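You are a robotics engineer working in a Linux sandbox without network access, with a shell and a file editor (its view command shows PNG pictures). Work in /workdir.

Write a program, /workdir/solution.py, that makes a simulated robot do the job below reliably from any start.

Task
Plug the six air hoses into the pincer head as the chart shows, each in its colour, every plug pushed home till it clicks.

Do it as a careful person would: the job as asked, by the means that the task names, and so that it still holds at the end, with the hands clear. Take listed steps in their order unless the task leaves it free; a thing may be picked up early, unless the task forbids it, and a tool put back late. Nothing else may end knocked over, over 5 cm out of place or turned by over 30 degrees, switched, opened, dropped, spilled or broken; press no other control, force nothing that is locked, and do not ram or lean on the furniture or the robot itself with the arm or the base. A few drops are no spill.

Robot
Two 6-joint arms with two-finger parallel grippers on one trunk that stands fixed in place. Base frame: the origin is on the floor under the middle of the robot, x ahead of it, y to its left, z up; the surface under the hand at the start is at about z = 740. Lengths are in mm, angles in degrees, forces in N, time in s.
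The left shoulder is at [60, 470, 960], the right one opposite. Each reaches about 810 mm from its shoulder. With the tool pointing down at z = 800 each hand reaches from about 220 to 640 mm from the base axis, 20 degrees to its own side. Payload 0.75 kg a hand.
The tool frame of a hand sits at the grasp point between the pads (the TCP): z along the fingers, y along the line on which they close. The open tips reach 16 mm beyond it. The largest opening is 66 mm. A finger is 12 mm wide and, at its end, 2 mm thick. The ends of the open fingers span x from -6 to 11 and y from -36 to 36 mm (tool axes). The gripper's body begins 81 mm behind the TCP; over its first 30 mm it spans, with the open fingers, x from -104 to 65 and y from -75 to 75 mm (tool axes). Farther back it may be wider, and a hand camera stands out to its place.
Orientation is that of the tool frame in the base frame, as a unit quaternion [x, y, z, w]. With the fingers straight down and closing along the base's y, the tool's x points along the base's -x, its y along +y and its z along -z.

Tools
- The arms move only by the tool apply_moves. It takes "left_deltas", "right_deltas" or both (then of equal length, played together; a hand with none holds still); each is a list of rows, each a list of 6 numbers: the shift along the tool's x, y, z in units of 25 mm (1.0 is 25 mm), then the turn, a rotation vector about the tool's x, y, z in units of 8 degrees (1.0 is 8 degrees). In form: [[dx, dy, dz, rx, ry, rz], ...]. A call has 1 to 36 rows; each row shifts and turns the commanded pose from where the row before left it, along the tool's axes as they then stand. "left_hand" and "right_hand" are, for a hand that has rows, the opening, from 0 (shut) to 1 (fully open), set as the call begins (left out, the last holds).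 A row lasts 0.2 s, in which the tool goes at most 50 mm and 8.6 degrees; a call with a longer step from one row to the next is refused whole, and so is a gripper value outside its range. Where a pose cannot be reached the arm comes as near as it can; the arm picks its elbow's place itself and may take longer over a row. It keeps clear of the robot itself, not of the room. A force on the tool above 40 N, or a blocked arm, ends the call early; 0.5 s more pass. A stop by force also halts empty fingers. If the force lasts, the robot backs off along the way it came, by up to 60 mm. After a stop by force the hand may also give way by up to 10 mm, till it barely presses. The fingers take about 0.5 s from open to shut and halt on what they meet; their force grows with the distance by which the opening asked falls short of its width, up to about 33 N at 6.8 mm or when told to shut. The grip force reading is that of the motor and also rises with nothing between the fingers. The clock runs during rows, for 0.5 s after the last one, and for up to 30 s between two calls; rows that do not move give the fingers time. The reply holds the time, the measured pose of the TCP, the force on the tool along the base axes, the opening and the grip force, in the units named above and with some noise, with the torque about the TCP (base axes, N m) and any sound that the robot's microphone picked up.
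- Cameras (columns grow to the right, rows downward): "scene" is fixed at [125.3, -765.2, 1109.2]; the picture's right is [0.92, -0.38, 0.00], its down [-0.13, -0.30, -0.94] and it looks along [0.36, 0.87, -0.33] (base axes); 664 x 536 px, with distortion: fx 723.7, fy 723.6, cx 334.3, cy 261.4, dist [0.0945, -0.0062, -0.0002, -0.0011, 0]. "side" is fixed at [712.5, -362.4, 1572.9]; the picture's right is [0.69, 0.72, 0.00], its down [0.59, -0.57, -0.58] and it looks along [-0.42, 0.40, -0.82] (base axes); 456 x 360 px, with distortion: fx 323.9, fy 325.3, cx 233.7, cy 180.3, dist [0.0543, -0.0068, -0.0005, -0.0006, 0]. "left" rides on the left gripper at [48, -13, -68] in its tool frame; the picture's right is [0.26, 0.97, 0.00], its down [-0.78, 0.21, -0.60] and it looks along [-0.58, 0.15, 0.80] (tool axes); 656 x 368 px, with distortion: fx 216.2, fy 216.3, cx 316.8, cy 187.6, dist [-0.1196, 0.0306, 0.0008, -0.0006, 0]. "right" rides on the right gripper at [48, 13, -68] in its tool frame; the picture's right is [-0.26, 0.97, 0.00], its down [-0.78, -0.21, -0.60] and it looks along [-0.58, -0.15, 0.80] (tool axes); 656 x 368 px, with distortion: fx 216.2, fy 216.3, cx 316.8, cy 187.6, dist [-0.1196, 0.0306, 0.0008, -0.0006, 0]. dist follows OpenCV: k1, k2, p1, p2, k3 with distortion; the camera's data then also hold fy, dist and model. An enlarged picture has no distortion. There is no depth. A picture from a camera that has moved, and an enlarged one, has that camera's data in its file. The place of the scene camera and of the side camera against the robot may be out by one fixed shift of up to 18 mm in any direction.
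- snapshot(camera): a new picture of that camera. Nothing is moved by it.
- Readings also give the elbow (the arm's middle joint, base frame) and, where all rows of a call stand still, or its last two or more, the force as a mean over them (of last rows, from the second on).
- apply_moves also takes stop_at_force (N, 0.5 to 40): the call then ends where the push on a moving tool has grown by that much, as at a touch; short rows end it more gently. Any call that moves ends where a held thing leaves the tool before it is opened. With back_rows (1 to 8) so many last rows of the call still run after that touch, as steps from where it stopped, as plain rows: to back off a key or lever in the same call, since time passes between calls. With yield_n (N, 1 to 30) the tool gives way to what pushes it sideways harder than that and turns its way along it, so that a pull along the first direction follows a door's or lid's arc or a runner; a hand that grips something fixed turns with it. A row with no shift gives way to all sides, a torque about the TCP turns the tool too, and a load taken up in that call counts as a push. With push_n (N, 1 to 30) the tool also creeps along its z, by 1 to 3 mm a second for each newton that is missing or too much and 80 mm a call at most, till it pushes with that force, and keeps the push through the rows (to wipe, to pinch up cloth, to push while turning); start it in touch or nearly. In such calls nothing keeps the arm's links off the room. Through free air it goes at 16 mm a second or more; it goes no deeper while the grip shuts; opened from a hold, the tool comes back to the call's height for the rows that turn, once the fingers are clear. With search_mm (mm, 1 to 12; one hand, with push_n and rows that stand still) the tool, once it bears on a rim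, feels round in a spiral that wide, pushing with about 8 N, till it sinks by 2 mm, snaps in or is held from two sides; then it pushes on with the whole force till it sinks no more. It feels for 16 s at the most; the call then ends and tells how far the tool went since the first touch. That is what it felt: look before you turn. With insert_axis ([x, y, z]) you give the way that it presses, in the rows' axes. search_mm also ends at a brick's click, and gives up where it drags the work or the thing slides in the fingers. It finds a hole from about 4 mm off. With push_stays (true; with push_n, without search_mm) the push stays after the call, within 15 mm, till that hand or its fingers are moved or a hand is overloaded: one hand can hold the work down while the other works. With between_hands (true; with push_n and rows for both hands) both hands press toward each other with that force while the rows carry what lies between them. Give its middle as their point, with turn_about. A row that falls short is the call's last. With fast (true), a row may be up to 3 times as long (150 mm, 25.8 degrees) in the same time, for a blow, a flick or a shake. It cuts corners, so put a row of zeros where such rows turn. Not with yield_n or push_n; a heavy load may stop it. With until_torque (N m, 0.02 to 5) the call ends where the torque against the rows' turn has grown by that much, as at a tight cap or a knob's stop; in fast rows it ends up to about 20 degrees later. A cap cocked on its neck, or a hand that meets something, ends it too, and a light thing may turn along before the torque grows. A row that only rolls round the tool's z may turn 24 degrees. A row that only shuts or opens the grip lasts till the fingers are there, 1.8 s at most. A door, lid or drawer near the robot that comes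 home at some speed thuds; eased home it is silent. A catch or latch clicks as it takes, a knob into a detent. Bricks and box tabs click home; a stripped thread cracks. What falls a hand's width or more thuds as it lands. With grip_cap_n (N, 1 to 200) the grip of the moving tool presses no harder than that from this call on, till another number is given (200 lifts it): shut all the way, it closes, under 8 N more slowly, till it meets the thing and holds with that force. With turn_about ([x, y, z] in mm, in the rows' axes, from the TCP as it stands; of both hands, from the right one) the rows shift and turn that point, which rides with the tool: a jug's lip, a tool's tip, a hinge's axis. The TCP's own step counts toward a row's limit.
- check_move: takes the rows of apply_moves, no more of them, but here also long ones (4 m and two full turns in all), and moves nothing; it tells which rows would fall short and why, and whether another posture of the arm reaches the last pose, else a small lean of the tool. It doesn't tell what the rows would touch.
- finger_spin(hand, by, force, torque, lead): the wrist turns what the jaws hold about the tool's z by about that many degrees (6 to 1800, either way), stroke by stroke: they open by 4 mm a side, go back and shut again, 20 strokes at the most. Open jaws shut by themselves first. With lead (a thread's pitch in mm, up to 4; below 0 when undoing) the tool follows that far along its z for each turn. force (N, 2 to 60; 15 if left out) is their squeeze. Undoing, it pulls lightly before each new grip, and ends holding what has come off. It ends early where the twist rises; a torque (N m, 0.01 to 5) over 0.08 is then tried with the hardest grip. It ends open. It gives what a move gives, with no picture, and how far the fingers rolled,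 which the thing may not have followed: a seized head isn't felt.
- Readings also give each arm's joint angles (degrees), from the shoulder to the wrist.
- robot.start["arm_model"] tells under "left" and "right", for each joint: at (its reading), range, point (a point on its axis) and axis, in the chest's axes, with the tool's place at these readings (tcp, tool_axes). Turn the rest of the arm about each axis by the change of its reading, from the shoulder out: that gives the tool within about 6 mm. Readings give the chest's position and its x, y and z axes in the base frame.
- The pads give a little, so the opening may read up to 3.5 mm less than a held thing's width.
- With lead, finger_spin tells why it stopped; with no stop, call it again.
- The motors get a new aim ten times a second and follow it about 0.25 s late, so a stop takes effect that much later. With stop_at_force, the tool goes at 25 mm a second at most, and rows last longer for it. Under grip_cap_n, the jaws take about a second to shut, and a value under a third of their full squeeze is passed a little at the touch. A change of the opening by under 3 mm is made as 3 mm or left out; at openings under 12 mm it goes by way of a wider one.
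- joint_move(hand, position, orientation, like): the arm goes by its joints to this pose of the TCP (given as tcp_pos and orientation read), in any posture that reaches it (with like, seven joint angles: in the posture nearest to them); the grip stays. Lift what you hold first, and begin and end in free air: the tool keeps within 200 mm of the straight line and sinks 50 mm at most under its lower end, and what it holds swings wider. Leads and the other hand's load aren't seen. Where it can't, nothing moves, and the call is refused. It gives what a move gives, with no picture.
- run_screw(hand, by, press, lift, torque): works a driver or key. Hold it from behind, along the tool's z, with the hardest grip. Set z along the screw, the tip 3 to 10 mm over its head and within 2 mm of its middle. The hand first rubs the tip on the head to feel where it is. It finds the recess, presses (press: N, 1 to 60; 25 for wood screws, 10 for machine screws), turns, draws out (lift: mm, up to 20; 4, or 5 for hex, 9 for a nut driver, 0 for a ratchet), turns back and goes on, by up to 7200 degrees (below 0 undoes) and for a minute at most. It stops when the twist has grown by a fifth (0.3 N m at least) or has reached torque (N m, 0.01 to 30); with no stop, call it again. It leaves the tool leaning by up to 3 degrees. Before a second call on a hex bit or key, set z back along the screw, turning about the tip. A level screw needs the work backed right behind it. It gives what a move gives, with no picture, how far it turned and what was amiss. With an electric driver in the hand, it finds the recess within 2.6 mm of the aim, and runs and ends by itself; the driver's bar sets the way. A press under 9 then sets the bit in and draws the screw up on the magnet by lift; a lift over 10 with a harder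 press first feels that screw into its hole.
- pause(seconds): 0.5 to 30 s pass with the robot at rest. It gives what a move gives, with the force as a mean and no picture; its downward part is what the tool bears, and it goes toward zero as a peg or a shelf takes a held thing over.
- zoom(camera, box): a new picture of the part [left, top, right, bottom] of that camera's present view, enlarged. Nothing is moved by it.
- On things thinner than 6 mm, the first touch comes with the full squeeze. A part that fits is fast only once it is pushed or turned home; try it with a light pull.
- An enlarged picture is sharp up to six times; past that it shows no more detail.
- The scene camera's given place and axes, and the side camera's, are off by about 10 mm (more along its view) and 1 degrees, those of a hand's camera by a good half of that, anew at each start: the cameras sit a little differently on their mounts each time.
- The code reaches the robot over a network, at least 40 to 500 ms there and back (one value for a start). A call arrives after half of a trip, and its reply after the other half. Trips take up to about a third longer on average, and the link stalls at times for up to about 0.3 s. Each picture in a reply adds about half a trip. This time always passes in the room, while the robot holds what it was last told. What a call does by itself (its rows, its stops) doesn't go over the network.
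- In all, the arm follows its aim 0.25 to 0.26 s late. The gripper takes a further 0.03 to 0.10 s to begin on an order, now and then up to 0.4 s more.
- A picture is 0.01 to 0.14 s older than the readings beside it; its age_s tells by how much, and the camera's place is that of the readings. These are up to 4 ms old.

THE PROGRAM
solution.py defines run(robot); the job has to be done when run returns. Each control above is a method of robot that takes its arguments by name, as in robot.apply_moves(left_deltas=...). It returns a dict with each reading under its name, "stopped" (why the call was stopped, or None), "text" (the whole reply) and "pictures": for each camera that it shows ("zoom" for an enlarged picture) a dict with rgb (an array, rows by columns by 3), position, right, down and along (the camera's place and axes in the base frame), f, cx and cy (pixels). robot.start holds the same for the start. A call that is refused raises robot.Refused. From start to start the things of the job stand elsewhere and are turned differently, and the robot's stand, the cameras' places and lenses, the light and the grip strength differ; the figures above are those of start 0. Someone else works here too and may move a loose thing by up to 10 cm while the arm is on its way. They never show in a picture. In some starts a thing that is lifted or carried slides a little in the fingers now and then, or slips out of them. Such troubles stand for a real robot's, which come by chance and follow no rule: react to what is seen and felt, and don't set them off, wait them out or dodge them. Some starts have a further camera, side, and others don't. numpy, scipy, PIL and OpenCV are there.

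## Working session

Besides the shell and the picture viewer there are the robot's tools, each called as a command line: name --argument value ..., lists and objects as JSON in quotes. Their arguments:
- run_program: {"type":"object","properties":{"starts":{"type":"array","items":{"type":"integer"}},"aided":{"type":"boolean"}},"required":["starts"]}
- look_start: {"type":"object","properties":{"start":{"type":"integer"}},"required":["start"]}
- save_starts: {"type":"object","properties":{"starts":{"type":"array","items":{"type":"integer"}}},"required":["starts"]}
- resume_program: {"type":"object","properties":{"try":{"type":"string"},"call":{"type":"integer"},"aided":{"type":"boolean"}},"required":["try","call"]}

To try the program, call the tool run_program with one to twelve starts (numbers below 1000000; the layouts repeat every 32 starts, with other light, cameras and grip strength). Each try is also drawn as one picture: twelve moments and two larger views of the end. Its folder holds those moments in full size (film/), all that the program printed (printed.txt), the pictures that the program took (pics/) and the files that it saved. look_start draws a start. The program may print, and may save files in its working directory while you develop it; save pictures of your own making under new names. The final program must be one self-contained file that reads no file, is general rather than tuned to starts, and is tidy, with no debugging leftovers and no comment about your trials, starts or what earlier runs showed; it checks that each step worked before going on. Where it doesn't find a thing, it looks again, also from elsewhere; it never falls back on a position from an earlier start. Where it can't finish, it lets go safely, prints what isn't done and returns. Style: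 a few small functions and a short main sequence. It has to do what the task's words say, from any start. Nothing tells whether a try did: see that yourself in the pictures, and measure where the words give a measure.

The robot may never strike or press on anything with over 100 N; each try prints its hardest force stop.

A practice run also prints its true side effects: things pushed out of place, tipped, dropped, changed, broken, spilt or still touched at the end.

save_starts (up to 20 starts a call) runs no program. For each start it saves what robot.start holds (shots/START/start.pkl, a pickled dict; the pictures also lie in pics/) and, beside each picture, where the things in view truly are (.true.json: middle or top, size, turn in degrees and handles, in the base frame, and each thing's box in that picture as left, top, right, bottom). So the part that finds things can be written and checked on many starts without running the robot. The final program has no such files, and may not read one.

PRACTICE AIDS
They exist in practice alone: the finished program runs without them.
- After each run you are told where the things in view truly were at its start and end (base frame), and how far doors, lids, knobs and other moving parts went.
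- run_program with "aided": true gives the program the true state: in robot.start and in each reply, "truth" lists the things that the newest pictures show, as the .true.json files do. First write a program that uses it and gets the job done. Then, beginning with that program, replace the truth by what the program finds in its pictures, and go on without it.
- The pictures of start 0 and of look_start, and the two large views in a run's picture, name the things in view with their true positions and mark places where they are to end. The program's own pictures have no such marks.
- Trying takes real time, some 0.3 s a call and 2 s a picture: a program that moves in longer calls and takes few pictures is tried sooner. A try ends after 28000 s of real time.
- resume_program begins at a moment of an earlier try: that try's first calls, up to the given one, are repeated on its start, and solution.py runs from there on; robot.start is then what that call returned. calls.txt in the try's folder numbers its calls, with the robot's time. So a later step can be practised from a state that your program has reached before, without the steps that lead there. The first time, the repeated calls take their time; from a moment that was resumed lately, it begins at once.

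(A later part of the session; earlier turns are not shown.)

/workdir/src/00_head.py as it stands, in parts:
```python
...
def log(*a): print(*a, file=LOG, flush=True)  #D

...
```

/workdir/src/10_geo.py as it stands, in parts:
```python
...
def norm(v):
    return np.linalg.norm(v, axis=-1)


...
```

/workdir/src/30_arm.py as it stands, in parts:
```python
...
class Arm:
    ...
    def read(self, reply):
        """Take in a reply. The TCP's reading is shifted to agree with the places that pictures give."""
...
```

View /workdir/v/a.png

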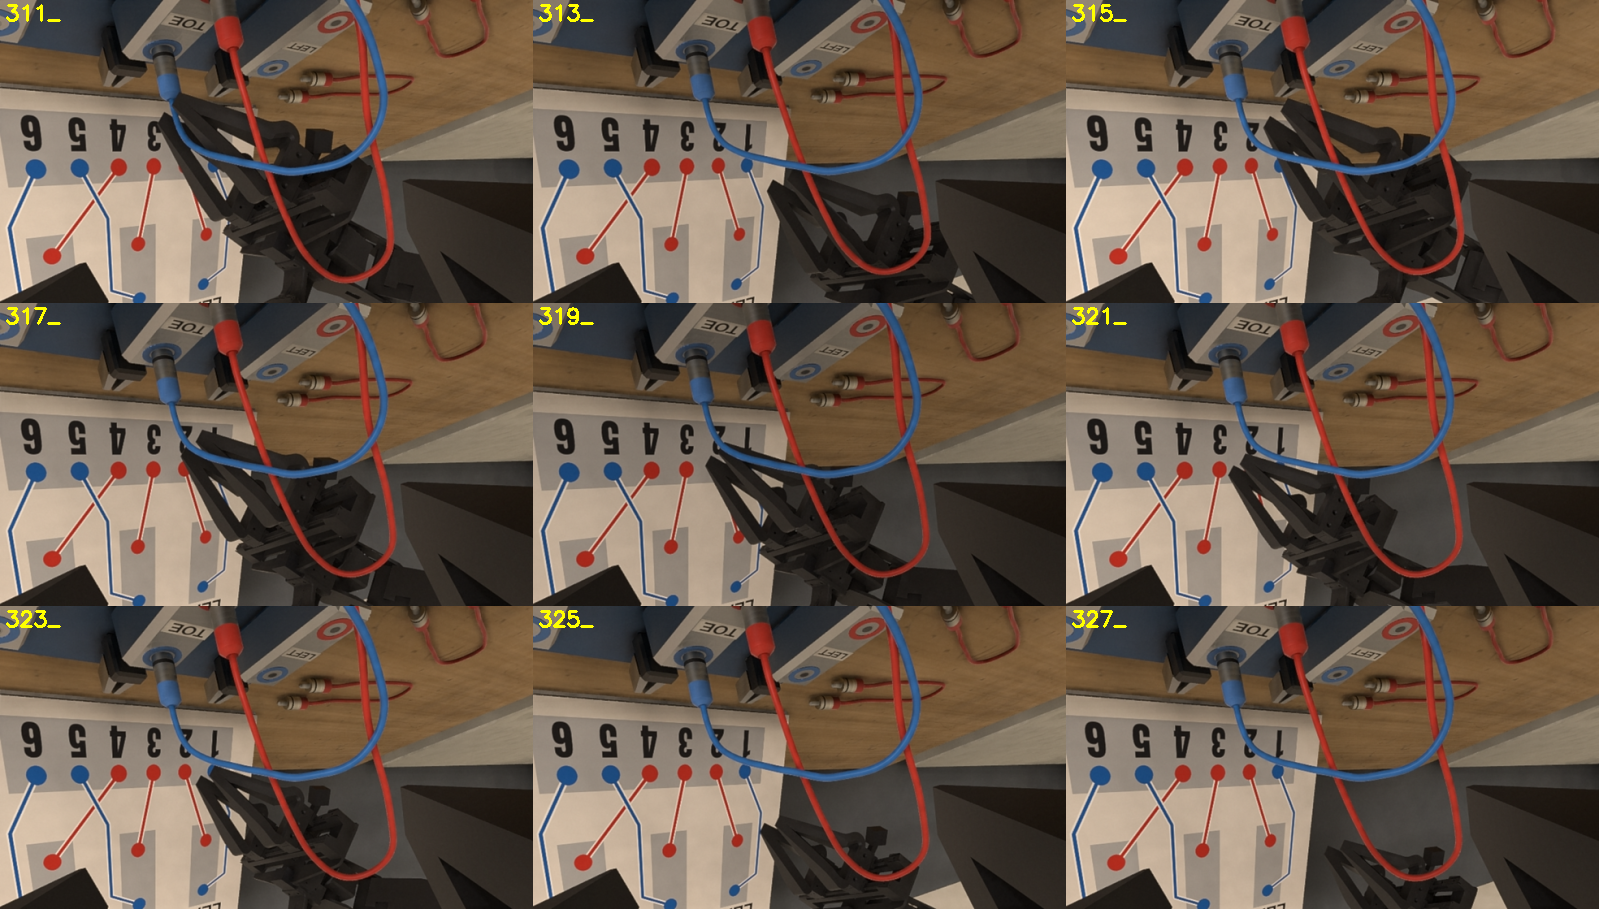

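```bash
cd /workdir && python3 - <<'E'
import glob,re,numpy as np
rows=[]
for d in sorted(glob.glob('runs/04[3569]_*')):
    L=open(d+'/log.txt').read().split('\n')
    for i,l in enumerate(L):
        if l.startswith(('HOME','stands','SNAG')) and ' F [' in L[i-1]:
            m=re.search(r'p \[(.*?)\] e \[(.*?)\] F \[(.*?)\]',L[i-1]); p,e,F=(np.array(g.split(),float) for g in m.groups())
            rows.append((F[2],np.linalg.norm(F).round(1),e[2],d[5:],l[:16]))
a=np.array([r[:3] for r in rows],float); print(len(a),np.percentile(a,[1,5,50,95,99],axis=0))
for r in sorted(rows)[:22]: print(*r)
print(); [print(*r) for r in sorted(rows,key=lambda r:-r[1])[:14] if r[0]>-8]
E
```

```text
1165 [[ -5.108   3.3   -24.28 ]
 [ -4.4     4.9   -21.3  ]
 [ -3.3     7.5   -13.1  ]
 [ -2.4    10.5    -6.2  ]
 [ -2.     12.272  -4.4  ]]
-22.4 24.8 -55.1 046_start61 SNAG
-15.3 26.2 -47.0 049_start81 SNAG
-12.3 12.6 -20.2 043_start2 HOME RIGHT red
-12.3 17.3 -15.0 045_start32 SNAG
-12.3 24.0 -27.1 045_start44 SNAG
-12.2 17.7 -33.9 046_start61 SNAG
-11.8 21.5 -26.1 045_start32 SNAG
-11.7 16.1 -17.1 043_start2 SNAG
-10.7 15.1 -15.0 045_start44 SNAG
-5.9 10.5 -23.8 045_start41 HOME TOE red
-5.7 8.8 -12.5 043_start13 stands [-0.3  0.
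-5.3 9.3 -9.5 045_start44 stands [-0.2 -1.
-5.0 8.1 -9.9 049_start66 stands 1.05
-5.0 8.6 -7.7 045_start51 stands [-0.7 -0.
-4.9 4.9 -10.7 043_start2 HOME 5
-4.9 5.0 -21.7 049_start81 HOME TOE blue
-4.8 5.1 -10.6 045_start48 HOME LEFT red
-4.8 7.6 -7.8 045_start44 stands [ 0.3 -3.
-4.8 8.1 -16.7 046_start35 stands [-0.4  2.
-4.8 9.9 -15.3 049_start74 stands 0.90
-4.8 10.4 -16.6 043_start31 stands [0.1 0.  
-4.7 4.9 -10.1 045_start34 HOME 5

-3.4 12.7 -12.4 049_start71 stands 0.98
-3.0 12.4 -14.0 049_start80 stands 0.95
-2.9 12.4 -17.0 049_start93 stands 0.93
-3.6 12.2 -12.7 045_start43 stands [-1.8  0.
-3.2 11.8 -15.8 049_start86 HOME RIGHT blue
```

```bash
cd /workdir && ls src && wc -l src/* && cat mk.sh && cat src/70_pick.py
```

```text
00_head.py
10_geo.py
20_kin.py
30_arm.py
40_view.py
50_plug.py
60_cell.py
65_find.py
68_plan.py
70_pick.py
75_insert.py
80_job.py
90_main.py
   28 src/00_head.py
   52 src/10_geo.py
   54 src/20_kin.py
  154 src/30_arm.py
   92 src/40_view.py
   71 src/50_plug.py
  111 src/60_cell.py
   64 src/65_find.py
  118 src/68_plan.py
  164 src/70_pick.py
  174 src/75_insert.py
  122 src/80_job.py
   18 src/90_main.py
 1222 total
#!/bin/bash
# dev build: library + helpers + main (or an experiment)
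cd /workdir; cat src/[0-8]*.py devrun.py ${1:-src/90_main.py} > solution.py; python3 -m py_compile solution.py


# ---------------------------------------------------------------- picking a hose up

def shut_on(arm, plug):
    """Shut the fingers and make sure that the plug is between them."""
    arm.play([], opening=0, still=5)
    if not 10 < arm.width < 14.5:
        raise Trouble("the fingers missed the plug")
    held = plug.moved(inv(arm.pose))
    arm.held = Plug(plug.colour, held.centre * [1, 0, 1], unit(held.axis * [1, 0, 1]))
    log('shut', arm.held.centre, arm.held.axis * 10)  #D


def draw_away(arm, M):
    """Go to M. If something holds the hand back, ease off again. Tells whether it got there."""
    arm.straight(M)
    if norm(arm.force) < 15:
        return True
    log('SNAG')  #D
    arm.play([arm.q], start=arm.joints(M))
    return False


def get_free(arm):
    """Slip a hose off the hand by rising: forwards with the fingers tipping up, or else another way."""
    M = arm.pose
    ahead = unit(M[:3, 2] * [1, 1, 0])
    across = np.cross(ahead, Z)
    for shift, tipping in ((70 * ahead, 20), (-70 * ahead, -15), (60 * across, 0), (-60 * across, 0)):
        with contextlib.suppress(Trouble):
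            arm.straight(shifted(M, shift / 3))
            if draw_away(arm, frame(rot(across, tipping) @ M[:3, :3], M[:3, 3] + shift + 90 * Z)):
                return


def let_go(arm):
    """Open the fingers and draw them back."""
    arm.held = None
    arm.play([], opening=max(arm.width, 28), still=3)
    arm.pushing = None
    if not draw_away(arm, shifted(arm.pose, -60 * arm.pose[:3, 2] + 30 * Z)):
        get_free(arm)


def pick(arm, plug, style):
    """Check a lying plug from close by and take it. Tells whether there was one."""
    arm.misses.append(plug.centre)
    travel({arm: shifted(grasp_pose(plug, *style), 30 * Z)}, gap=15, opening=OPENING, still=3)
    view = arm.look(plug.centre, 50)
    log('near', arm.side, plug, style)  #D
    plug = fit_plug([view], plug, (3, 0.1), resting)
    log('near', plug); keep(view, 'near', plug)  #D
    if plug.score < 0.4:
        return False
    M = grasp_pose(plug, *style)
    arm.settle(shifted(M, 16 * Z), 1.5)
    arm.straight(M, step=5)
    shut_on(arm, plug)
    arm.misses.pop()
    arm.straight(shifted(arm.pose, 60 * Z), step=15)
    return True


def pick_hose(arms, hoses):
    """Take a loose hose for the first of these by one plug, looking in further places if need be."""
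    for place in (None, None, (70, 30), (170, 340), (-60, 340)):
        park(*arms.values())
        choice = choose(arms, survey(arms, colour_of(hoses[0]), place), hoses)
        if choice:
            arm, plug, style, (arm.port, arm.other.port) = choice
            if pick(arm, plug, style):
                return
    raise Trouble(f"no loose {colour_of(hoses[0])} hose was found")


# ---------------------------------------------------------------- getting the other end

def meeting_place(arm):
    """Where the free end of a hose is to hang: between the arms, above the finished hoses."""
    return apply((arm.base + arm.other.base) / 2, (350, 0, 0)) * [1, 1, 0] + 215 * Z


def curving(arm):
    """Which way along x the hose is to curve from this arm's plug."""
    return 1 if arm.port.isdigit() else -1


def hanging_pose(arm):
    """The tool pose from which the hose, curving its own way, hangs down to the meeting place."""
    R = leaning(80 * arm.sign, 85, 90 * arm.sign * curving(arm))
    return frame(R, meeting_place(arm) + 305 * Z + 55 * (R @ arm.held.axis) * [1, 1, 0] - R @ arm.held.centre)


def beside_head(arm):
    """A place on this arm's side of the head."""
    return np.array([meeting_place(arm)[0], -260 * arm.sign, 0])


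def hang(arm):
    """Draw the hose up slowly beside the head, then carry it to the meeting place."""
    places = np.linspace(arm.pose[:3, 3], beside_head(arm), 8) * [1, 1, 0]
    stages = ([frame(leaning(50 * arm.sign, tilt, 90 * arm.sign * curving(arm)), place + z * Z) for tilt, z in ((10, 230), (50, 545))]
              for place in places)
    for M in max(stages, key=lambda poses: min(6, *map(arm.room, poses))):
        if M[2, 3] > arm.pose[2, 3] + 60:
            travel({arm: M}, gently=M[2, 3] > 300)
    travel({arm: hanging_pose(arm)}, gently=True)


def close_in(arm, M, *distances):
    """Come up to the pose M along the open fingers, halting at these distances from it."""
    travel({arm: M @ frame(p=-55 * Z)}, gap=0, opening=32)
    for distance in distances:
        arm.straight(M @ frame(p=-distance * Z), step=6)


def catching_pose(arm, plug):
    """The hand is banked, so that its housing passes beside the hose; the pads set the plug straight."""
    poses = []
    for yaw in (75, 60, 45, 90):
        axis = unit(plug.axis - 0.3 * curving(arm) * arm.sign * rot(Z, yaw * arm.sign) @ Y)
        poses.append(holding(GOOD_GRIP, yaw * arm.sign, plug.at(-6) + (TIP + 6) * axis, axis))
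    return max(poses, key=lambda M: min(arm.room(M), arm.room(M @ frame(p=-55 * Z)), 8))


def catch(arm):
    """Take the plug that hangs from the other hand, and bring that hand down beside this one."""
    for nearer, higher, swing_time in ((0, 0, 2), (0, 65, 2), (90, 30, 6), (0, 0, 20), (-70, 30, 2), (0, 120, 2), (0, -60, 2)):
        spot, views = meeting_place(arm) + [0, -nearer * arm.sign, higher], []
        for yaw, wait in ((45, swing_time), (85, 0.5)):
            travel({arm: facing(arm, leaning(yaw * arm.sign, 48), spot, 200)}, opening=66)
            arm.robot.pause(seconds=wait)
            views.append(arm.look(spot, 100))
            keep(views[-1], 'hang', spot)  #D
        plug = hanging_plug(views, arm.other.held.colour, spot)
        if plug:
            break
    else:
        raise Trouble("the hose's free end was not seen")
    close_in(arm, catching_pose(arm, plug), 32, 14, 0)
    shut_on(arm, plug)
    travel({arm.other: frame(leaning(-75 * arm.sign, 48), plug.centre + [70 * curving(arm), 110 * arm.sign, 20])})


def hand_over(arm):
    """Let the other hand lift the hose, and leave this hand's plug hanging under it."""
    R = leaning(75 * arm.sign, 60)
    travel({arm.other: hanging_pose(arm.other), arm: frame(R, meeting_place(arm) + 25 * Z - R @ arm.held.centre)})
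    peek(arm, meeting_place(arm) + 150 * Z, 300, 'scene')  #D
    let_go(arm)


def twist(arm):
    """By how many degrees the held plug is turned from the grip for plugging in."""
    return abs(heading(arm.held.axis[[0, 2]]) - heading(GOOD_GRIP.axis[[0, 2]]))


def put_down(arm):
    """Lay the held plug down: beside the head, or straight below the hand if the hose's other end is not free."""
    tied = arm.other.held or arm.plugged.keys() & {arm.port, arm.other.port}
    M = arm.pose if tied else frame(leaning(70 * arm.sign, 48), beside_head(arm))
    travel({arm: shifted(M, (15 - clearance(M, OPENING, arm.plugged, 10)) * Z)}, gap=0, gently=True)
    let_go(arm)
```

```bash
cd /workdir && cat e_snag.py; cat devrun.py
```

```text
def where(a):
    F, T = a.force, np.array(a.reply[a.side + '_wrist_torque'])
    r = np.cross(F, T) / (F @ F) * 1000
    log('PULL', F, T * 10, 'r', r, 'tool', a.tcp[:3, :3].T @ r, 'Ttool', a.tcp[:3, :3].T @ T * 10, 'Ftool', a.tcp[:3, :3].T @ F)
    return a.tcp[:3, :3].T @ r


def run(robot):
    arms = restore(robot, '/workdir/runs/RUN/st.pkl')
    a = arms['SIDE']; b = a.other
    a.plugged.update({'3': True, '5': True, 'TOE red': True, 'TOE blue': False})
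    travel({b: facing(b, leaning(-50 * a.sign, 62), np.array([90, -60 * a.sign, 80.]), 330)}, still=3)
    def pics():
        b.look(np.array([110, -50 * a.sign, 80.]), 170)
    port = 'TOE blue'
    M = shut_behind(a, port)
    a.straight(shifted(M, -7 * Z), step=2)
    a.pushing = port
    press(a, FINGER_CORNER, PUSHES, M[2, 3] - 13)
    a.play([], opening=28, still=3); pics()
    M = a.pose
    G = shifted(a.pose, -60 * a.pose[:3, 2] + 30 * Z)
    a.straight(G); r = where(a); pics()
    ahead = unit(M[:3, 2] * [1, 1, 0]); away = -np.sign(r[1]) * M[:3, 1]
    a.play(a.line(shifted(M, -25 * ahead + 12 * Z)), start=a.joints(G)); where(a); pics()
    for k in (1, 2, 3):
        a.straight(shifted(M, -25 * ahead + 12 * Z + 25 * k * away)); where(a); pics()
    M = a.pose
    for k in (1, 2, 3):
        a.straight(shifted(M, k * (-25 * ahead + 25 * Z))); where(a); pics()


FIXED = {}


def dump(arms, name='st.pkl', extra=None):
    pickle.dump(({s: (a.base, a.offsets, a.mount, a.nominal_mount, {k: a.lens[k] for k in ('rgb', 'f', 'cx', 'cy', 'position', 'right', 'down', 'along')}, a.gaps) for s, a in arms.items()}, FIXED, extra), open(name, 'wb'))


def restore(robot, name):
    st, fixed, extra = pickle.load(open(name, 'rb')); FIXED.update(fixed)
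    robot.start['pictures'] = {s: v[4] for s, v in st.items()}
    arms = both_arms(robot)
    for s, a in arms.items(): a.base, a.offsets, a.mount, a.nominal_mount, _, a.gaps = st[s]; a.read(robot.start)
    return arms if extra is None else (arms, extra)


def fresh(robot):
    FIXED.update({k: {n: v[n] for n in ('rgb', 'f', 'cx', 'cy', 'position', 'right', 'down', 'along')} for k, v in robot.start['pictures'].items() if k in ('side', 'scene')})
    return both_arms(robot)


def peek(arm, c, half=200, cam=None):
    cam = cam or ('side' if 'side' in FIXED else 'scene'); c = apply(inv(arm.base), np.array(c, float))
    sc = FIXED[cam]; u = View(sc, None, camera_pose(sc)).project(c); k = half * sc['f'] / norm(c - sc['position']); h, w = sc['rgb'].shape[:2]
    return arm.robot.zoom(camera=cam, box=[max(0, int(u[0] - k)), max(0, int(u[1] - .8 * k)), min(w, int(u[0] + k)), min(h, int(u[1] + .8 * k))])


def plain(x):
    if isinstance(x, Plug): return dict(colour=x.colour, centre=x.centre, axis=x.axis, score=x.score)
    return [plain(y) for y in x] if isinstance(x, (list, tuple)) else x


def unplain(x):
    if isinstance(x, dict) and "axis" in x: return Plug(**x)
    return [unplain(y) for y in x] if isinstance(x, (list, tuple)) else x


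def keep(view, tag, *extra):
    with open('views.pks', 'ab') as f: pickle.dump((tag, cv2.imencode('.jpg', view.rgb[:, :, ::-1], [1, 97, cv2.IMWRITE_JPEG_SAMPLING_FACTOR, cv2.IMWRITE_JPEG_SAMPLING_FACTOR_444])[1], view.f, view.centre, view.pose, plain(extra)), f)
    return view


def views(path):
    out = []
    if path.endswith('pkl'):
        return [(tag, View(dict(rgb=cv2.imdecode(png, 1), f=f, cx=c[0], cy=c[1]), None, pose), extra) for tag, png, f, c, pose, extra in pickle.load(open(path, 'rb'))]
    with open(sorted(glob.glob('/workdir/runs/' + path + '*/views.pks'), key=len)[0], 'rb') as file:
        while file.peek(1):
            tag, png, f, c, pose, extra = pickle.load(file)
            out.append((tag, View(dict(rgb=cv2.imdecode(png, 1)[:, :, ::-1].copy(), f=f, cx=c[0], cy=c[1]), None, pose), unplain(extra)))
    return out


def draw(view, c, d=None, im=None, col=(0, 255, 0)):
    if d is None: c, d = c.centre, c.axis
    im = view.rgb.copy() if im is None else im
    for u in view.project(on_plug(view.eye, c, d, plug_edges())): cv2.circle(im, tuple((u * 16).astype(int)), 14, col, -1, 16, 4)
    return im
```

```bash
cd /workdir && cat src/00_head.py src/10_geo.py src/20_kin.py src/30_arm.py src/40_view.py src/50_plug.py
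```

```text
import contextlib
import functools

import cv2
import numpy as np
from scipy.optimize import least_squares, linear_sum_assignment
from scipy.spatial.transform import Rotation
import pickle  #D
np.set_printoptions(suppress=True, precision=1, linewidth=200)  #D
LOG = open('log.txt', 'a')  #D
def log(*a): print(*a, file=LOG, flush=True)  #D

# The chart in working order: the middle pincer first, and red before the blue that arches over it.
CHART = [("3", "TOE red"), ("5", "TOE blue"), ("2", "LEFT red"), ("1", "LEFT blue"), ("4", "RIGHT red"), ("6", "RIGHT blue")]
SPARE = "4"  # while it is free, a plug can stand in this port to change hands

# The head's frame: origin in the middle of the numbered row, x towards the pincers, z up.
PORTS = {str(i + 1): (0, 100 - 40 * i) for i in range(6)}
PORTS.update({f"{name} {colour}": (x, y) for colour, x in (("red", 67), ("blue", 132))
              for name, y in (("LEFT", 95), ("TOE", 0), ("RIGHT", -95))})
PORTS = {name: np.array([x, y, 0.0]) for name, (x, y) in PORTS.items()}
HOLES = np.array(list(PORTS.values()))
TABLE = -43.0
# Solid parts as (x from, x to, y from, y to, top).
BLOCKS = np.array([(-52, 215, -148, 148, -35), (-47, 16, -118, 118, 0)]
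                  + [(50, 148, y - 18, y + 18, 0) for y in (-95, 0, 95)]
                  + [(148, 215, y - 14, y + 14, -6) for y in (-95, 0, 95)], float)
CHART_ROOM = np.array([(x, 450, -260, 260, top) for x, top in ((255, 55), (295, 155), (335, 240))], float)


# ---------------------------------------------------------------- geometry

X, Y, Z = np.eye(3)


def frame(R=np.eye(3), p=(0, 0, 0)):
    M = np.eye(4)
    M[:3, :3], M[:3, 3] = R, p
    return M


def inv(M):
    return frame(M[:3, :3].T, -M[:3, :3].T @ M[:3, 3])


def rot(axis, degrees=1):
    return cv2.Rodrigues(np.radians(degrees) * np.asarray(axis, float))[0]


def to_vec(M):
    return np.r_[M[:3, 3], np.degrees(cv2.Rodrigues(M[:3, :3])[0].ravel())]


def from_vec(v):
    return frame(rot(v[3:]), v[:3])


def apply(M, points):
    return np.asarray(points) @ M[:3, :3].T + M[:3, 3]


def shifted(M, v):
    return frame(M[:3, :3], M[:3, 3] + v)


def norm(v):
    return np.linalg.norm(v, axis=-1)


def unit(v):
    return v / (norm(v)[..., None] + 1e-12)


def heading(v):
    return np.degrees(np.arctan2(v[1], v[0]))


def leaning(yaw, tilt, roll=0):
    """Fingers down, leaning by tilt towards yaw; the camera is underneath at roll 0, on top at 180."""
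    return rot(Z, yaw) @ rot(Y, -tilt) @ np.diag([-1.0, 1, -1]) @ rot(Z, roll)


# ---------------------------------------------------------------- kinematics

SIGN = {"left": -1, "right": 1}
UPPER, FORE, HAND = np.hypot(300, 60), 300.0, 199.7
LOW, HIGH = np.array([[-170, -100, 5, -168, 12, -168], [170, 68, 172, 168, 121, 168.0]])
REACH = 596
STAND = np.array([172, 825])  # the robot's own stand reaches this far ahead and this high
STIFFNESS = np.array([50, 270, 225, 45, 45, 15.0])


def shoulder(side):
    return np.array([60, -470 * SIGN[side], 960.0])


def forward(side, q):
    s = SIGN[side]
    upper = rot(Z, s * q[0]) @ rot(Y, q[1])
    fore = upper @ rot(Y, q[2])
    R = fore @ rot(Z, s * q[3]) @ rot(Y, q[4]) @ rot(Z, s * q[5])
    return frame(R, shoulder(side) + upper @ [60, 0, 300] + FORE * fore[:, 2] + HAND * R[:, 2])


def inverse(side, M):
    """Joint angles with the elbow up and the wrist unflipped; a pose too far away is approached."""
    s, w = SIGN[side], M[:3, 3] - HAND * M[:3, 2] - shoulder(side)
    d = min(norm(w), REACH + 6)
    zenith = np.arctan2(norm(w[:2]), w[2])
    upper = np.degrees(zenith - np.arccos((UPPER ** 2 + d * d - FORE ** 2) / (2 * UPPER * d)) - np.arctan(0.2))
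    fore = np.degrees(zenith + np.arccos((FORE ** 2 + d * d - UPPER ** 2) / (2 * FORE * d)))
    R = (rot(Z, heading(w)) @ rot(Y, fore)).T @ M[:3, :3]
    return np.array([s * heading(w), upper, fore - upper, s * heading(R[:2, 2]),
                     np.degrees(np.arccos(np.clip(R[2, 2], -1, 1))), s * heading(R[2, :2] * [-1, 1])])


def lead_for(side, q, point, force):
    """Degrees by which the joints must be aimed ahead for a point of the tool to push with this force."""
    torques = [(apply(forward(side, q + e), point) - apply(forward(side, q - e), point)) @ force / 1000 / np.radians(2)
               for e in np.eye(6)]
    return np.degrees(torques / STIFFNESS)


@functools.lru_cache
def hand_outline(opening):
    """Points on the hand's outer edges in the tool frame."""
    w, edges = opening / 2, []
    for y in (-27, 0, 27):
        edges += [[(-40, y, -80), (-104, y, -98), (-116, y, -121), (-75, y, -140), (-35, y, -200)],
                  [(30, y, -75), (54, y, -72), (62, y, -83), (35, y, -200)]]
    for s, t in ((1, 1), (1, -1), (-1, 1), (-1, -1)):
        edges += [[(4 + 5 * t, s * (w + 2), 16), (3 + 13 * t, s * (w + 13), -13), (28 * t, s * (w + 21), -50),
                   (24 * t, 77 * s, -73), (24 * t, 77 * s, -99)], [(4 + 5 * t, s * w, 16), (28 * t, s * w, -50)]]
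    return np.vstack([np.linspace(a, b, 6) for edge in edges for a, b in zip(edge, edge[1:])])


# ---------------------------------------------------------------- arms

class Trouble(Exception):
    """A step did not work out."""


def camera_pose(picture):
    U, _, V = np.linalg.svd(np.array([picture["right"], picture["down"], picture["along"]]).T)
    return frame(U @ V, picture["position"])


class Arm:
    """One arm in the head's frame. Its true pose is the reading corrected by the calibration."""

    def __init__(self, robot, side, plugged):
        self.robot, self.side, self.sign, self.plugged = robot, side, SIGN[side], plugged
        self.lens, self.gaps = robot.start["pictures"][side], [np.zeros(3)]
        self.read(robot.start)
        self.base, self.offsets = frame(p=(-400, 0, TABLE - 740)), np.zeros(6)
        turn = inv(self.tcp) @ camera_pose(self.lens)
        self.mount = self.nominal_mount = frame(turn[:3, :3], (47.5, 12.6 * self.sign, -67.6))
        self.other = self.held = self.port = self.pushing = None
        self.misses = []

    def read(self, reply):
        """Take in a reply. The TCP's reading is shifted to agree with the places that pictures give."""
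        turn = Rotation.from_quat(reply[self.side + "_orientation"]).as_matrix()
        self.tcp = frame(turn, reply[self.side + "_tcp_pos"])
        self.reading = inverse(self.side, shifted(self.tcp, np.median(self.gaps, 0)))
        self.force = np.array(reply.get(self.side + "_mean force", reply[self.side + "_contact_force"]))
        self.width = reply[self.side + "_gripper_width"]
        self.reply = reply

    @property
    def q(self):
        return self.reading + self.offsets

    @property
    def pose(self):
        return self.at(self.q)

    @property
    def plug(self):
        """The held plug in the head's frame (held is the same in the tool's frame)."""
        return self.held.moved(self.pose)

    def at(self, q):
        return self.base @ forward(self.side, q)

    def joints(self, M):
        return inverse(self.side, inv(self.base) @ M)

    def azimuth(self, point):
        """The heading from the shoulder to a point."""
        return heading(point - apply(self.base, shoulder(self.side)))

    def room(self, M):
        """About how many degrees the arm is from a joint limit or from its stand; negative if out of reach."""
        reading = self.joints(M) - self.offsets
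        stretch = REACH - norm(apply(inv(self.base) @ M, -HAND * Z) - shoulder(self.side))
        stand = (apply(forward(self.side, reading), hand_outline(66))[:, [0, 2]] - STAND).max(1).min()
        return min((reading - LOW).min(), (HIGH - reading).min(), stretch / 2, stand / 2)

    def with_wrist(self, q, position):
        """Keep the wrist angles of q and bring the TCP to position with the first three joints."""
        q = q.copy()
        for _ in range(10):
            q[:3] += 0.7 * (self.joints(frame(self.at(q)[:3, :3], position)) - q)[:3]
        return q

    def rows(self, waypoints, step, start=None):
        """Rows through joint waypoints. Starting from the measured pose takes up what the joints lag."""
        rows, q0 = [], self.reading if start is None else start - self.offsets
        for q1 in np.reshape(waypoints, (-1, 6)) - self.offsets:
            gap = to_vec(inv(forward(self.side, q0)) @ forward(self.side, q1))
            n = int(max(norm(gap[:3]) / step, norm(gap[3:]) / 6.5, abs(q1 - q0).max() / 10)) + 1
            poses = [forward(self.side, q) for q in np.linspace(q0, q1, n + 1)]
            rows += [(to_vec(inv(a) @ b) / [25, 25, 25, 8, 8, 8]).tolist() for a, b in zip(poses, poses[1:])]
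            q0 = q1
        self.target = self.at(q0 + self.offsets)[:3, 3]  #D
        return rows

    def play(self, waypoints, opening=None, still=1, step=30, start=None):
        options = {} if opening is None else {self.side + "_hand": opening / 66}
        send({self: self.rows(waypoints, step, start)}, still, **options)

    def line(self, M):
        """Joint waypoints that take the TCP along a straight line."""
        gap = to_vec(inv(self.pose) @ M)
        n = int(max(norm(gap[:3]) / 20, norm(gap[3:]) / 6)) + 1
        return [self.joints(self.pose @ from_vec(gap * k / n)) for k in range(1, n + 1)]

    def straight(self, M, **options):
        self.play(self.line(M), **options)

    def settle(self, M, tolerance=1.0, tries=5):
        """Reach M precisely. Every joint arrives the way it turns in a descent, so its friction repeats."""
        q = self.joints(M)
        rise = self.joints(shifted(M, 8 * Z)) - q
        back = q + rise + np.where(abs(rise) > 0.05, np.sign(rise), -1) * [1.2, 1.0, 0.9, 1.0, 1.0, 1.0]
        for attempt in range(tries):
            start = self.q if attempt < 2 else (self.q + q) / 2
            self.play([back, back, *np.linspace(back, q, 4)], start=start)
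            if norm((self.pose[:3, 3] - M[:3, 3]) * [1, 1, 0.6]) < tolerance:
                break

    def zoom(self, box):
        """An undistorted picture with the calibrated camera pose."""
        picture = self.robot.zoom(camera=self.side, box=[int(b) for b in box])["pictures"]["zoom"]
        tcp = camera_pose(picture) @ inv(self.nominal_mount)
        self.gaps.append(tcp[:3, 3] - self.tcp[:3, 3])
        reading = inverse(self.side, tcp)
        return View(picture, reading, self.at(reading + self.offsets) @ self.mount)

    def look(self, point, radius):
        """An enlarged picture round a point."""
        p = apply(inv(self.pose @ self.mount), point)
        rows, columns = self.lens["rgb"].shape[:2]
        half = np.clip(radius * self.lens["f"] / p[2], 55, 240) * np.array([1, rows / columns])
        middle = p[:2] / p[2] * self.lens["f"] + [self.lens["cx"], self.lens["cy"]]
        middle = np.clip(middle, half, [columns, rows] - half)
        return self.zoom(np.r_[middle - half, middle + half])


def send(rows, still=1, **options):
    """Play the rows of one arm or of both. A stop, or a plug that is no longer held, is trouble."""
    first = next(iter(rows))
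    count = max(map(len, rows.values())) + still
    for i in range(0, count, 36):
        deltas = {arm.side + "_deltas": (own + [[0.0] * 6] * count)[i:min(i + 36, count)] for arm, own in rows.items()}
        try:
            reply = first.robot.apply_moves(**deltas, **options)
        except first.robot.Refused as refusal:
            raise Trouble(f"a move was refused: {refusal}")
        for arm in (first, first.other):
            arm.read(reply)
        odd = [l for l in reply['text'].split('\n') if not l.startswith(('time_s', 'left_', 'right_', 'chest', 'left joints', 'right joints'))]  #D
        for a in rows: log('  ', a.side[0], reply['time_s'], 'p', a.pose[:3, 3], 'e', a.pose[:3, 3] - a.target, 'F', a.force, 'q', a.q.round().astype(int), 'w', a.width, reply['stopped'] or '', *odd)  #D
        if "snap" in reply["text"] and first.pushing:
            first.plugged[first.pushing] = True
        lost = [arm for arm in (first, first.other) if arm.held and arm.width < 8]
        for arm in lost:
            arm.held = None
        if lost or reply["stopped"]:
            raise Trouble(reply["stopped"] or "a plug slipped out of the fingers")


def both_arms(robot):
    plugged = {}  # the ports with a plug in them, and whether it has clicked
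    left, right = Arm(robot, "left", plugged), Arm(robot, "right", plugged)
    left.other, right.other = right, left
    return {"left": left, "right": right}


# ---------------------------------------------------------------- pictures

class View:
    """A picture and the pose of the camera that took it."""

    def __init__(self, picture, reading, pose):
        self.rgb, self.f = picture["rgb"], picture["f"]
        self.centre = np.array([picture["cx"], picture["cy"]])
        self.reading, self.pose = reading, pose
        self.smooth = cv2.GaussianBlur(self.rgb.astype(np.float32), (0, 0), 0.8)

    @property
    def eye(self):
        return self.pose[:3, 3]

    def project(self, points, pose=None):
        p = apply(inv(self.pose if pose is None else pose), points)
        return p[..., :2] / np.maximum(p[..., 2:], 1) * self.f + self.centre

    def rays(self, pixels):
        p = (np.asarray(pixels, float) - self.centre) / self.f
        return np.concatenate([p, np.ones_like(p[..., :1])], -1) @ self.pose[:3, :3].T

    def on_level(self, pixels, z):
        d = self.rays(pixels)
        return self.eye + d * (z - self.eye[2]) / d[..., 2:]

    def sample(self, pixels, image=None):
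        """Colours (or another image) at these pixels; NaN outside the picture."""
        image = self.smooth if image is None else image
        u = pixels.reshape(-1, pixels.shape[-2], 2).astype(np.float32)
        parts = [cv2.remap(image, v, None, cv2.INTER_LINEAR, borderValue=(np.nan,) * 3)
                 for v in np.array_split(u, len(u) // 30000 + 1)]
        return np.concatenate(parts).reshape(pixels.shape[:-1] + image.shape[2:])


def dark_spots(view, size=27):
    """Centres of small, dark, elliptical spots."""
    grey = cv2.GaussianBlur(view.rgb.astype(np.float32).max(2), (0, 0), 0.7)
    around = cv2.morphologyEx(grey, cv2.MORPH_CLOSE, cv2.getStructuringElement(cv2.MORPH_ELLIPSE, (size, size)))
    mask = ((grey < 0.68 * around) & (around > 50)).astype(np.uint8)
    spots = []
    for contour in cv2.findContours(mask, cv2.RETR_LIST, cv2.CHAIN_APPROX_NONE)[0]:
        if len(contour) >= 8:
            middle, (a, b), _ = cv2.fitEllipse(contour)
            if 0.3 * b < a and b < size and abs(cv2.contourArea(contour) / (np.pi * a * b / 4) - 1) < 0.1:
                spots.append(middle)
    return np.reshape(spots, (-1, 2))


def hole_contrast(view, port):
    """How much brighter it is all round a port than in its middle: about 1 with a plug in it, over 2 if it is open."""
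    middles = PORTS[port] + np.stack(np.meshgrid([-1, 0, 1], [-1, 0, 1], [0]), -1).reshape(-1, 1, 3)
    rim = np.array([rot(Z, angle) @ X for angle in range(0, 360, 30)])
    inner, outer = (np.nan_to_num(view.sample(view.project(middles + r * rim))).min(-1) for r in (1.5, 5.3))
    return (np.percentile(outer, 20, axis=1) / (inner.max(1) + 1)).max()


def match_holes(view, camera, spots, index):
    """Refine the camera's pose in the head's frame, given the spot that shows each hole (-1: none)."""
    seen = index >= 0
    fit = least_squares(lambda v: (view.project(HOLES[seen], camera @ from_vec(v)) - spots[index[seen]]).ravel(),
                        np.zeros(6), loss="soft_l1", f_scale=0.4)
    camera = camera @ from_vec(fit.x)
    gaps = norm(view.project(HOLES, camera)[:, None] - spots)
    return camera, np.where(gaps.min(1) < 1.5, gaps.argmin(1), -1)


def find_head(view):
    """The camera's pose in the head's frame from the pattern of the ports, or None."""
    spots = dark_spots(view)
    if len(spots) < 6:
        return None
    seen = view.on_level(spots, 0) @ [1, 1j, 0]
    model, matches = HOLES @ [1, 1j, 0], set()
    for a, b in zip(*np.triu_indices(len(model), 1)):
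        scale = (seen - seen[:, None]) / (model[b] - model[a])
        for i, j in zip(*np.nonzero((abs(abs(scale) - 1) < 0.22) & (abs(np.angle(scale)) < 0.5))):
            gaps = abs((seen[i] + scale[i, j] * (model - model[a]))[:, None] - seen)
            matches.add((np.clip(1 - gaps.min(1) / 8, 0, 1).sum(), tuple(np.where(gaps.min(1) < 8, gaps.argmin(1), -1))))
    best, most = None, 5
    for index in list(dict.fromkeys(index for _, index in sorted(matches, reverse=True)))[:5]:
        camera, index = view.pose, np.array(index)
        for _ in range(2):
            if (index >= 0).sum() >= 5:
                camera, index = match_holes(view, camera, spots, index)
        found = index >= 0
        if found.sum() > most and found[6:].sum() >= 2 and found[:6].sum() >= 2:
            best, most = camera, found.sum()
    return best


# ---------------------------------------------------------------- plugs

TINT = {"red": np.array([1.0, -0.7, -0.3]), "blue": np.array([-0.8, -0.1, 0.9])}
TIP, SHOULDER, RADIUS = 21.0, 9.0, 6.8
HUE, DARK, ANY = range(3)


class Plug:
    """A plug's colour, its centre, and its axis, which points to the tip."""

    def __init__(self, colour, centre, axis, score=0):
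        self.colour, self.centre, self.axis, self.score = colour, centre, axis, score

    def at(self, s):
        return self.centre + s * self.axis

    def moved(self, M):
        return Plug(self.colour, apply(M, self.centre), M[:3, :3] @ self.axis, self.score)
    def __repr__(self): return f'{self.colour}{self.centre}h{heading(self.axis):.0f}p{np.degrees(np.arcsin(self.axis[2])):.0f}s{self.score:.2f}'  #D


def plug_edges():
    """Edges of a plug: along its axis, radius, place across it, outward step (along, radial), kind."""
    edges = []
    for t in np.linspace(-0.8, 0.8, 7):
        edges += [(s, RADIUS, t, out, 0, kind) for s, out, kind in ((-8, 1, HUE), (3, -1, DARK), (5, 1, DARK), (9, 1, ANY))]
    for t in (-1, 1):
        edges += [(s, RADIUS, t, 0, 1, HUE) for s in (-16.5, -15, -13, -11, -9.5)]
        edges += [(s, RADIUS + s + 18, t, -0.7, 0.7, HUE) for s in (-19, -20)]
        edges += [(s, RADIUS, t, 0, 1, DARK) for s in (3.7, 4.3)] + [(s, RADIUS, t, 0, 1, ANY) for s in (6, 7, 8)]
        edges += [(s, 2.95, t, 0, 1, ANY) for s in (12, 14, 16, 18)] + [(20, 2, t, 0.7, 0.7, ANY)]
    return np.array(edges, float)


EDGES = plug_edges()


def on_plug(eye, centre, axis, places):
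    """Points on the side of the plug that faces the eye, for many poses at once."""
    centre, axis = centre[..., None, :], axis[..., None, :]
    towards = eye - centre - ((eye - centre) * axis).sum(-1, keepdims=True) * axis
    s, r, t = places.T[:3, :, None]
    angle = np.arcsin(t) * (1 - 2 / np.pi * r / np.maximum(norm(towards)[..., None], 20))
    return centre + s * axis + r * (np.cos(angle) * unit(towards) + np.sin(angle) * np.cross(axis, unit(towards)))


def edge_strength(view, colour, centre, axis, width):
    """For each pose and edge, how clearly the picture shows it (about 0 to 1)."""
    width = max(width, 1.2 * np.median(norm(centre - view.eye)) / view.f)
    step = np.c_[EDGES[:, 3:5], np.zeros(len(EDGES))] * width
    inner, outer = (view.sample(view.project(on_plug(view.eye, centre, axis, EDGES[:, :3] + k * step))) for k in (-1, 1))
    change = np.nan_to_num(np.log((inner + 12) / (outer + 12)))
    return np.tanh(np.select([EDGES[:, 5] == HUE, EDGES[:, 5] == DARK],
                             [change @ TINT[colour] / 0.6, -change.mean(-1) / 0.5], norm(change) / 0.8))


def fit_plug(views, guess, spread, penalty=lambda centres, axes: 0, rounds=20):
    """Search round a guess for the pose whose edges show best in these views."""
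    random = np.random.default_rng(0)
    mean, cov = np.r_[guess.centre, guess.axis], np.diag(np.square(np.repeat(spread, 3)))
    for width in np.r_[np.geomspace(1.2, 0.22, rounds - 4), [0.22] * 4]:
        poses = random.multivariate_normal(mean, cov, 500)
        poses[0] = mean
        poses[:, 3:] = unit(poses[:, 3:])
        scores = np.mean([edge_strength(view, guess.colour, poses[:, :3], poses[:, 3:], width) for view in views], (0, 2))
        best = np.argsort(penalty(poses[:, :3], poses[:, 3:]) - scores)[:40]
        mean = poses[best].mean(0)
        cov = 0.25 * cov + 0.9 * np.cov(poses[best].T)
    return Plug(guess.colour, mean[:3], unit(mean[3:]), scores[best].mean())
```

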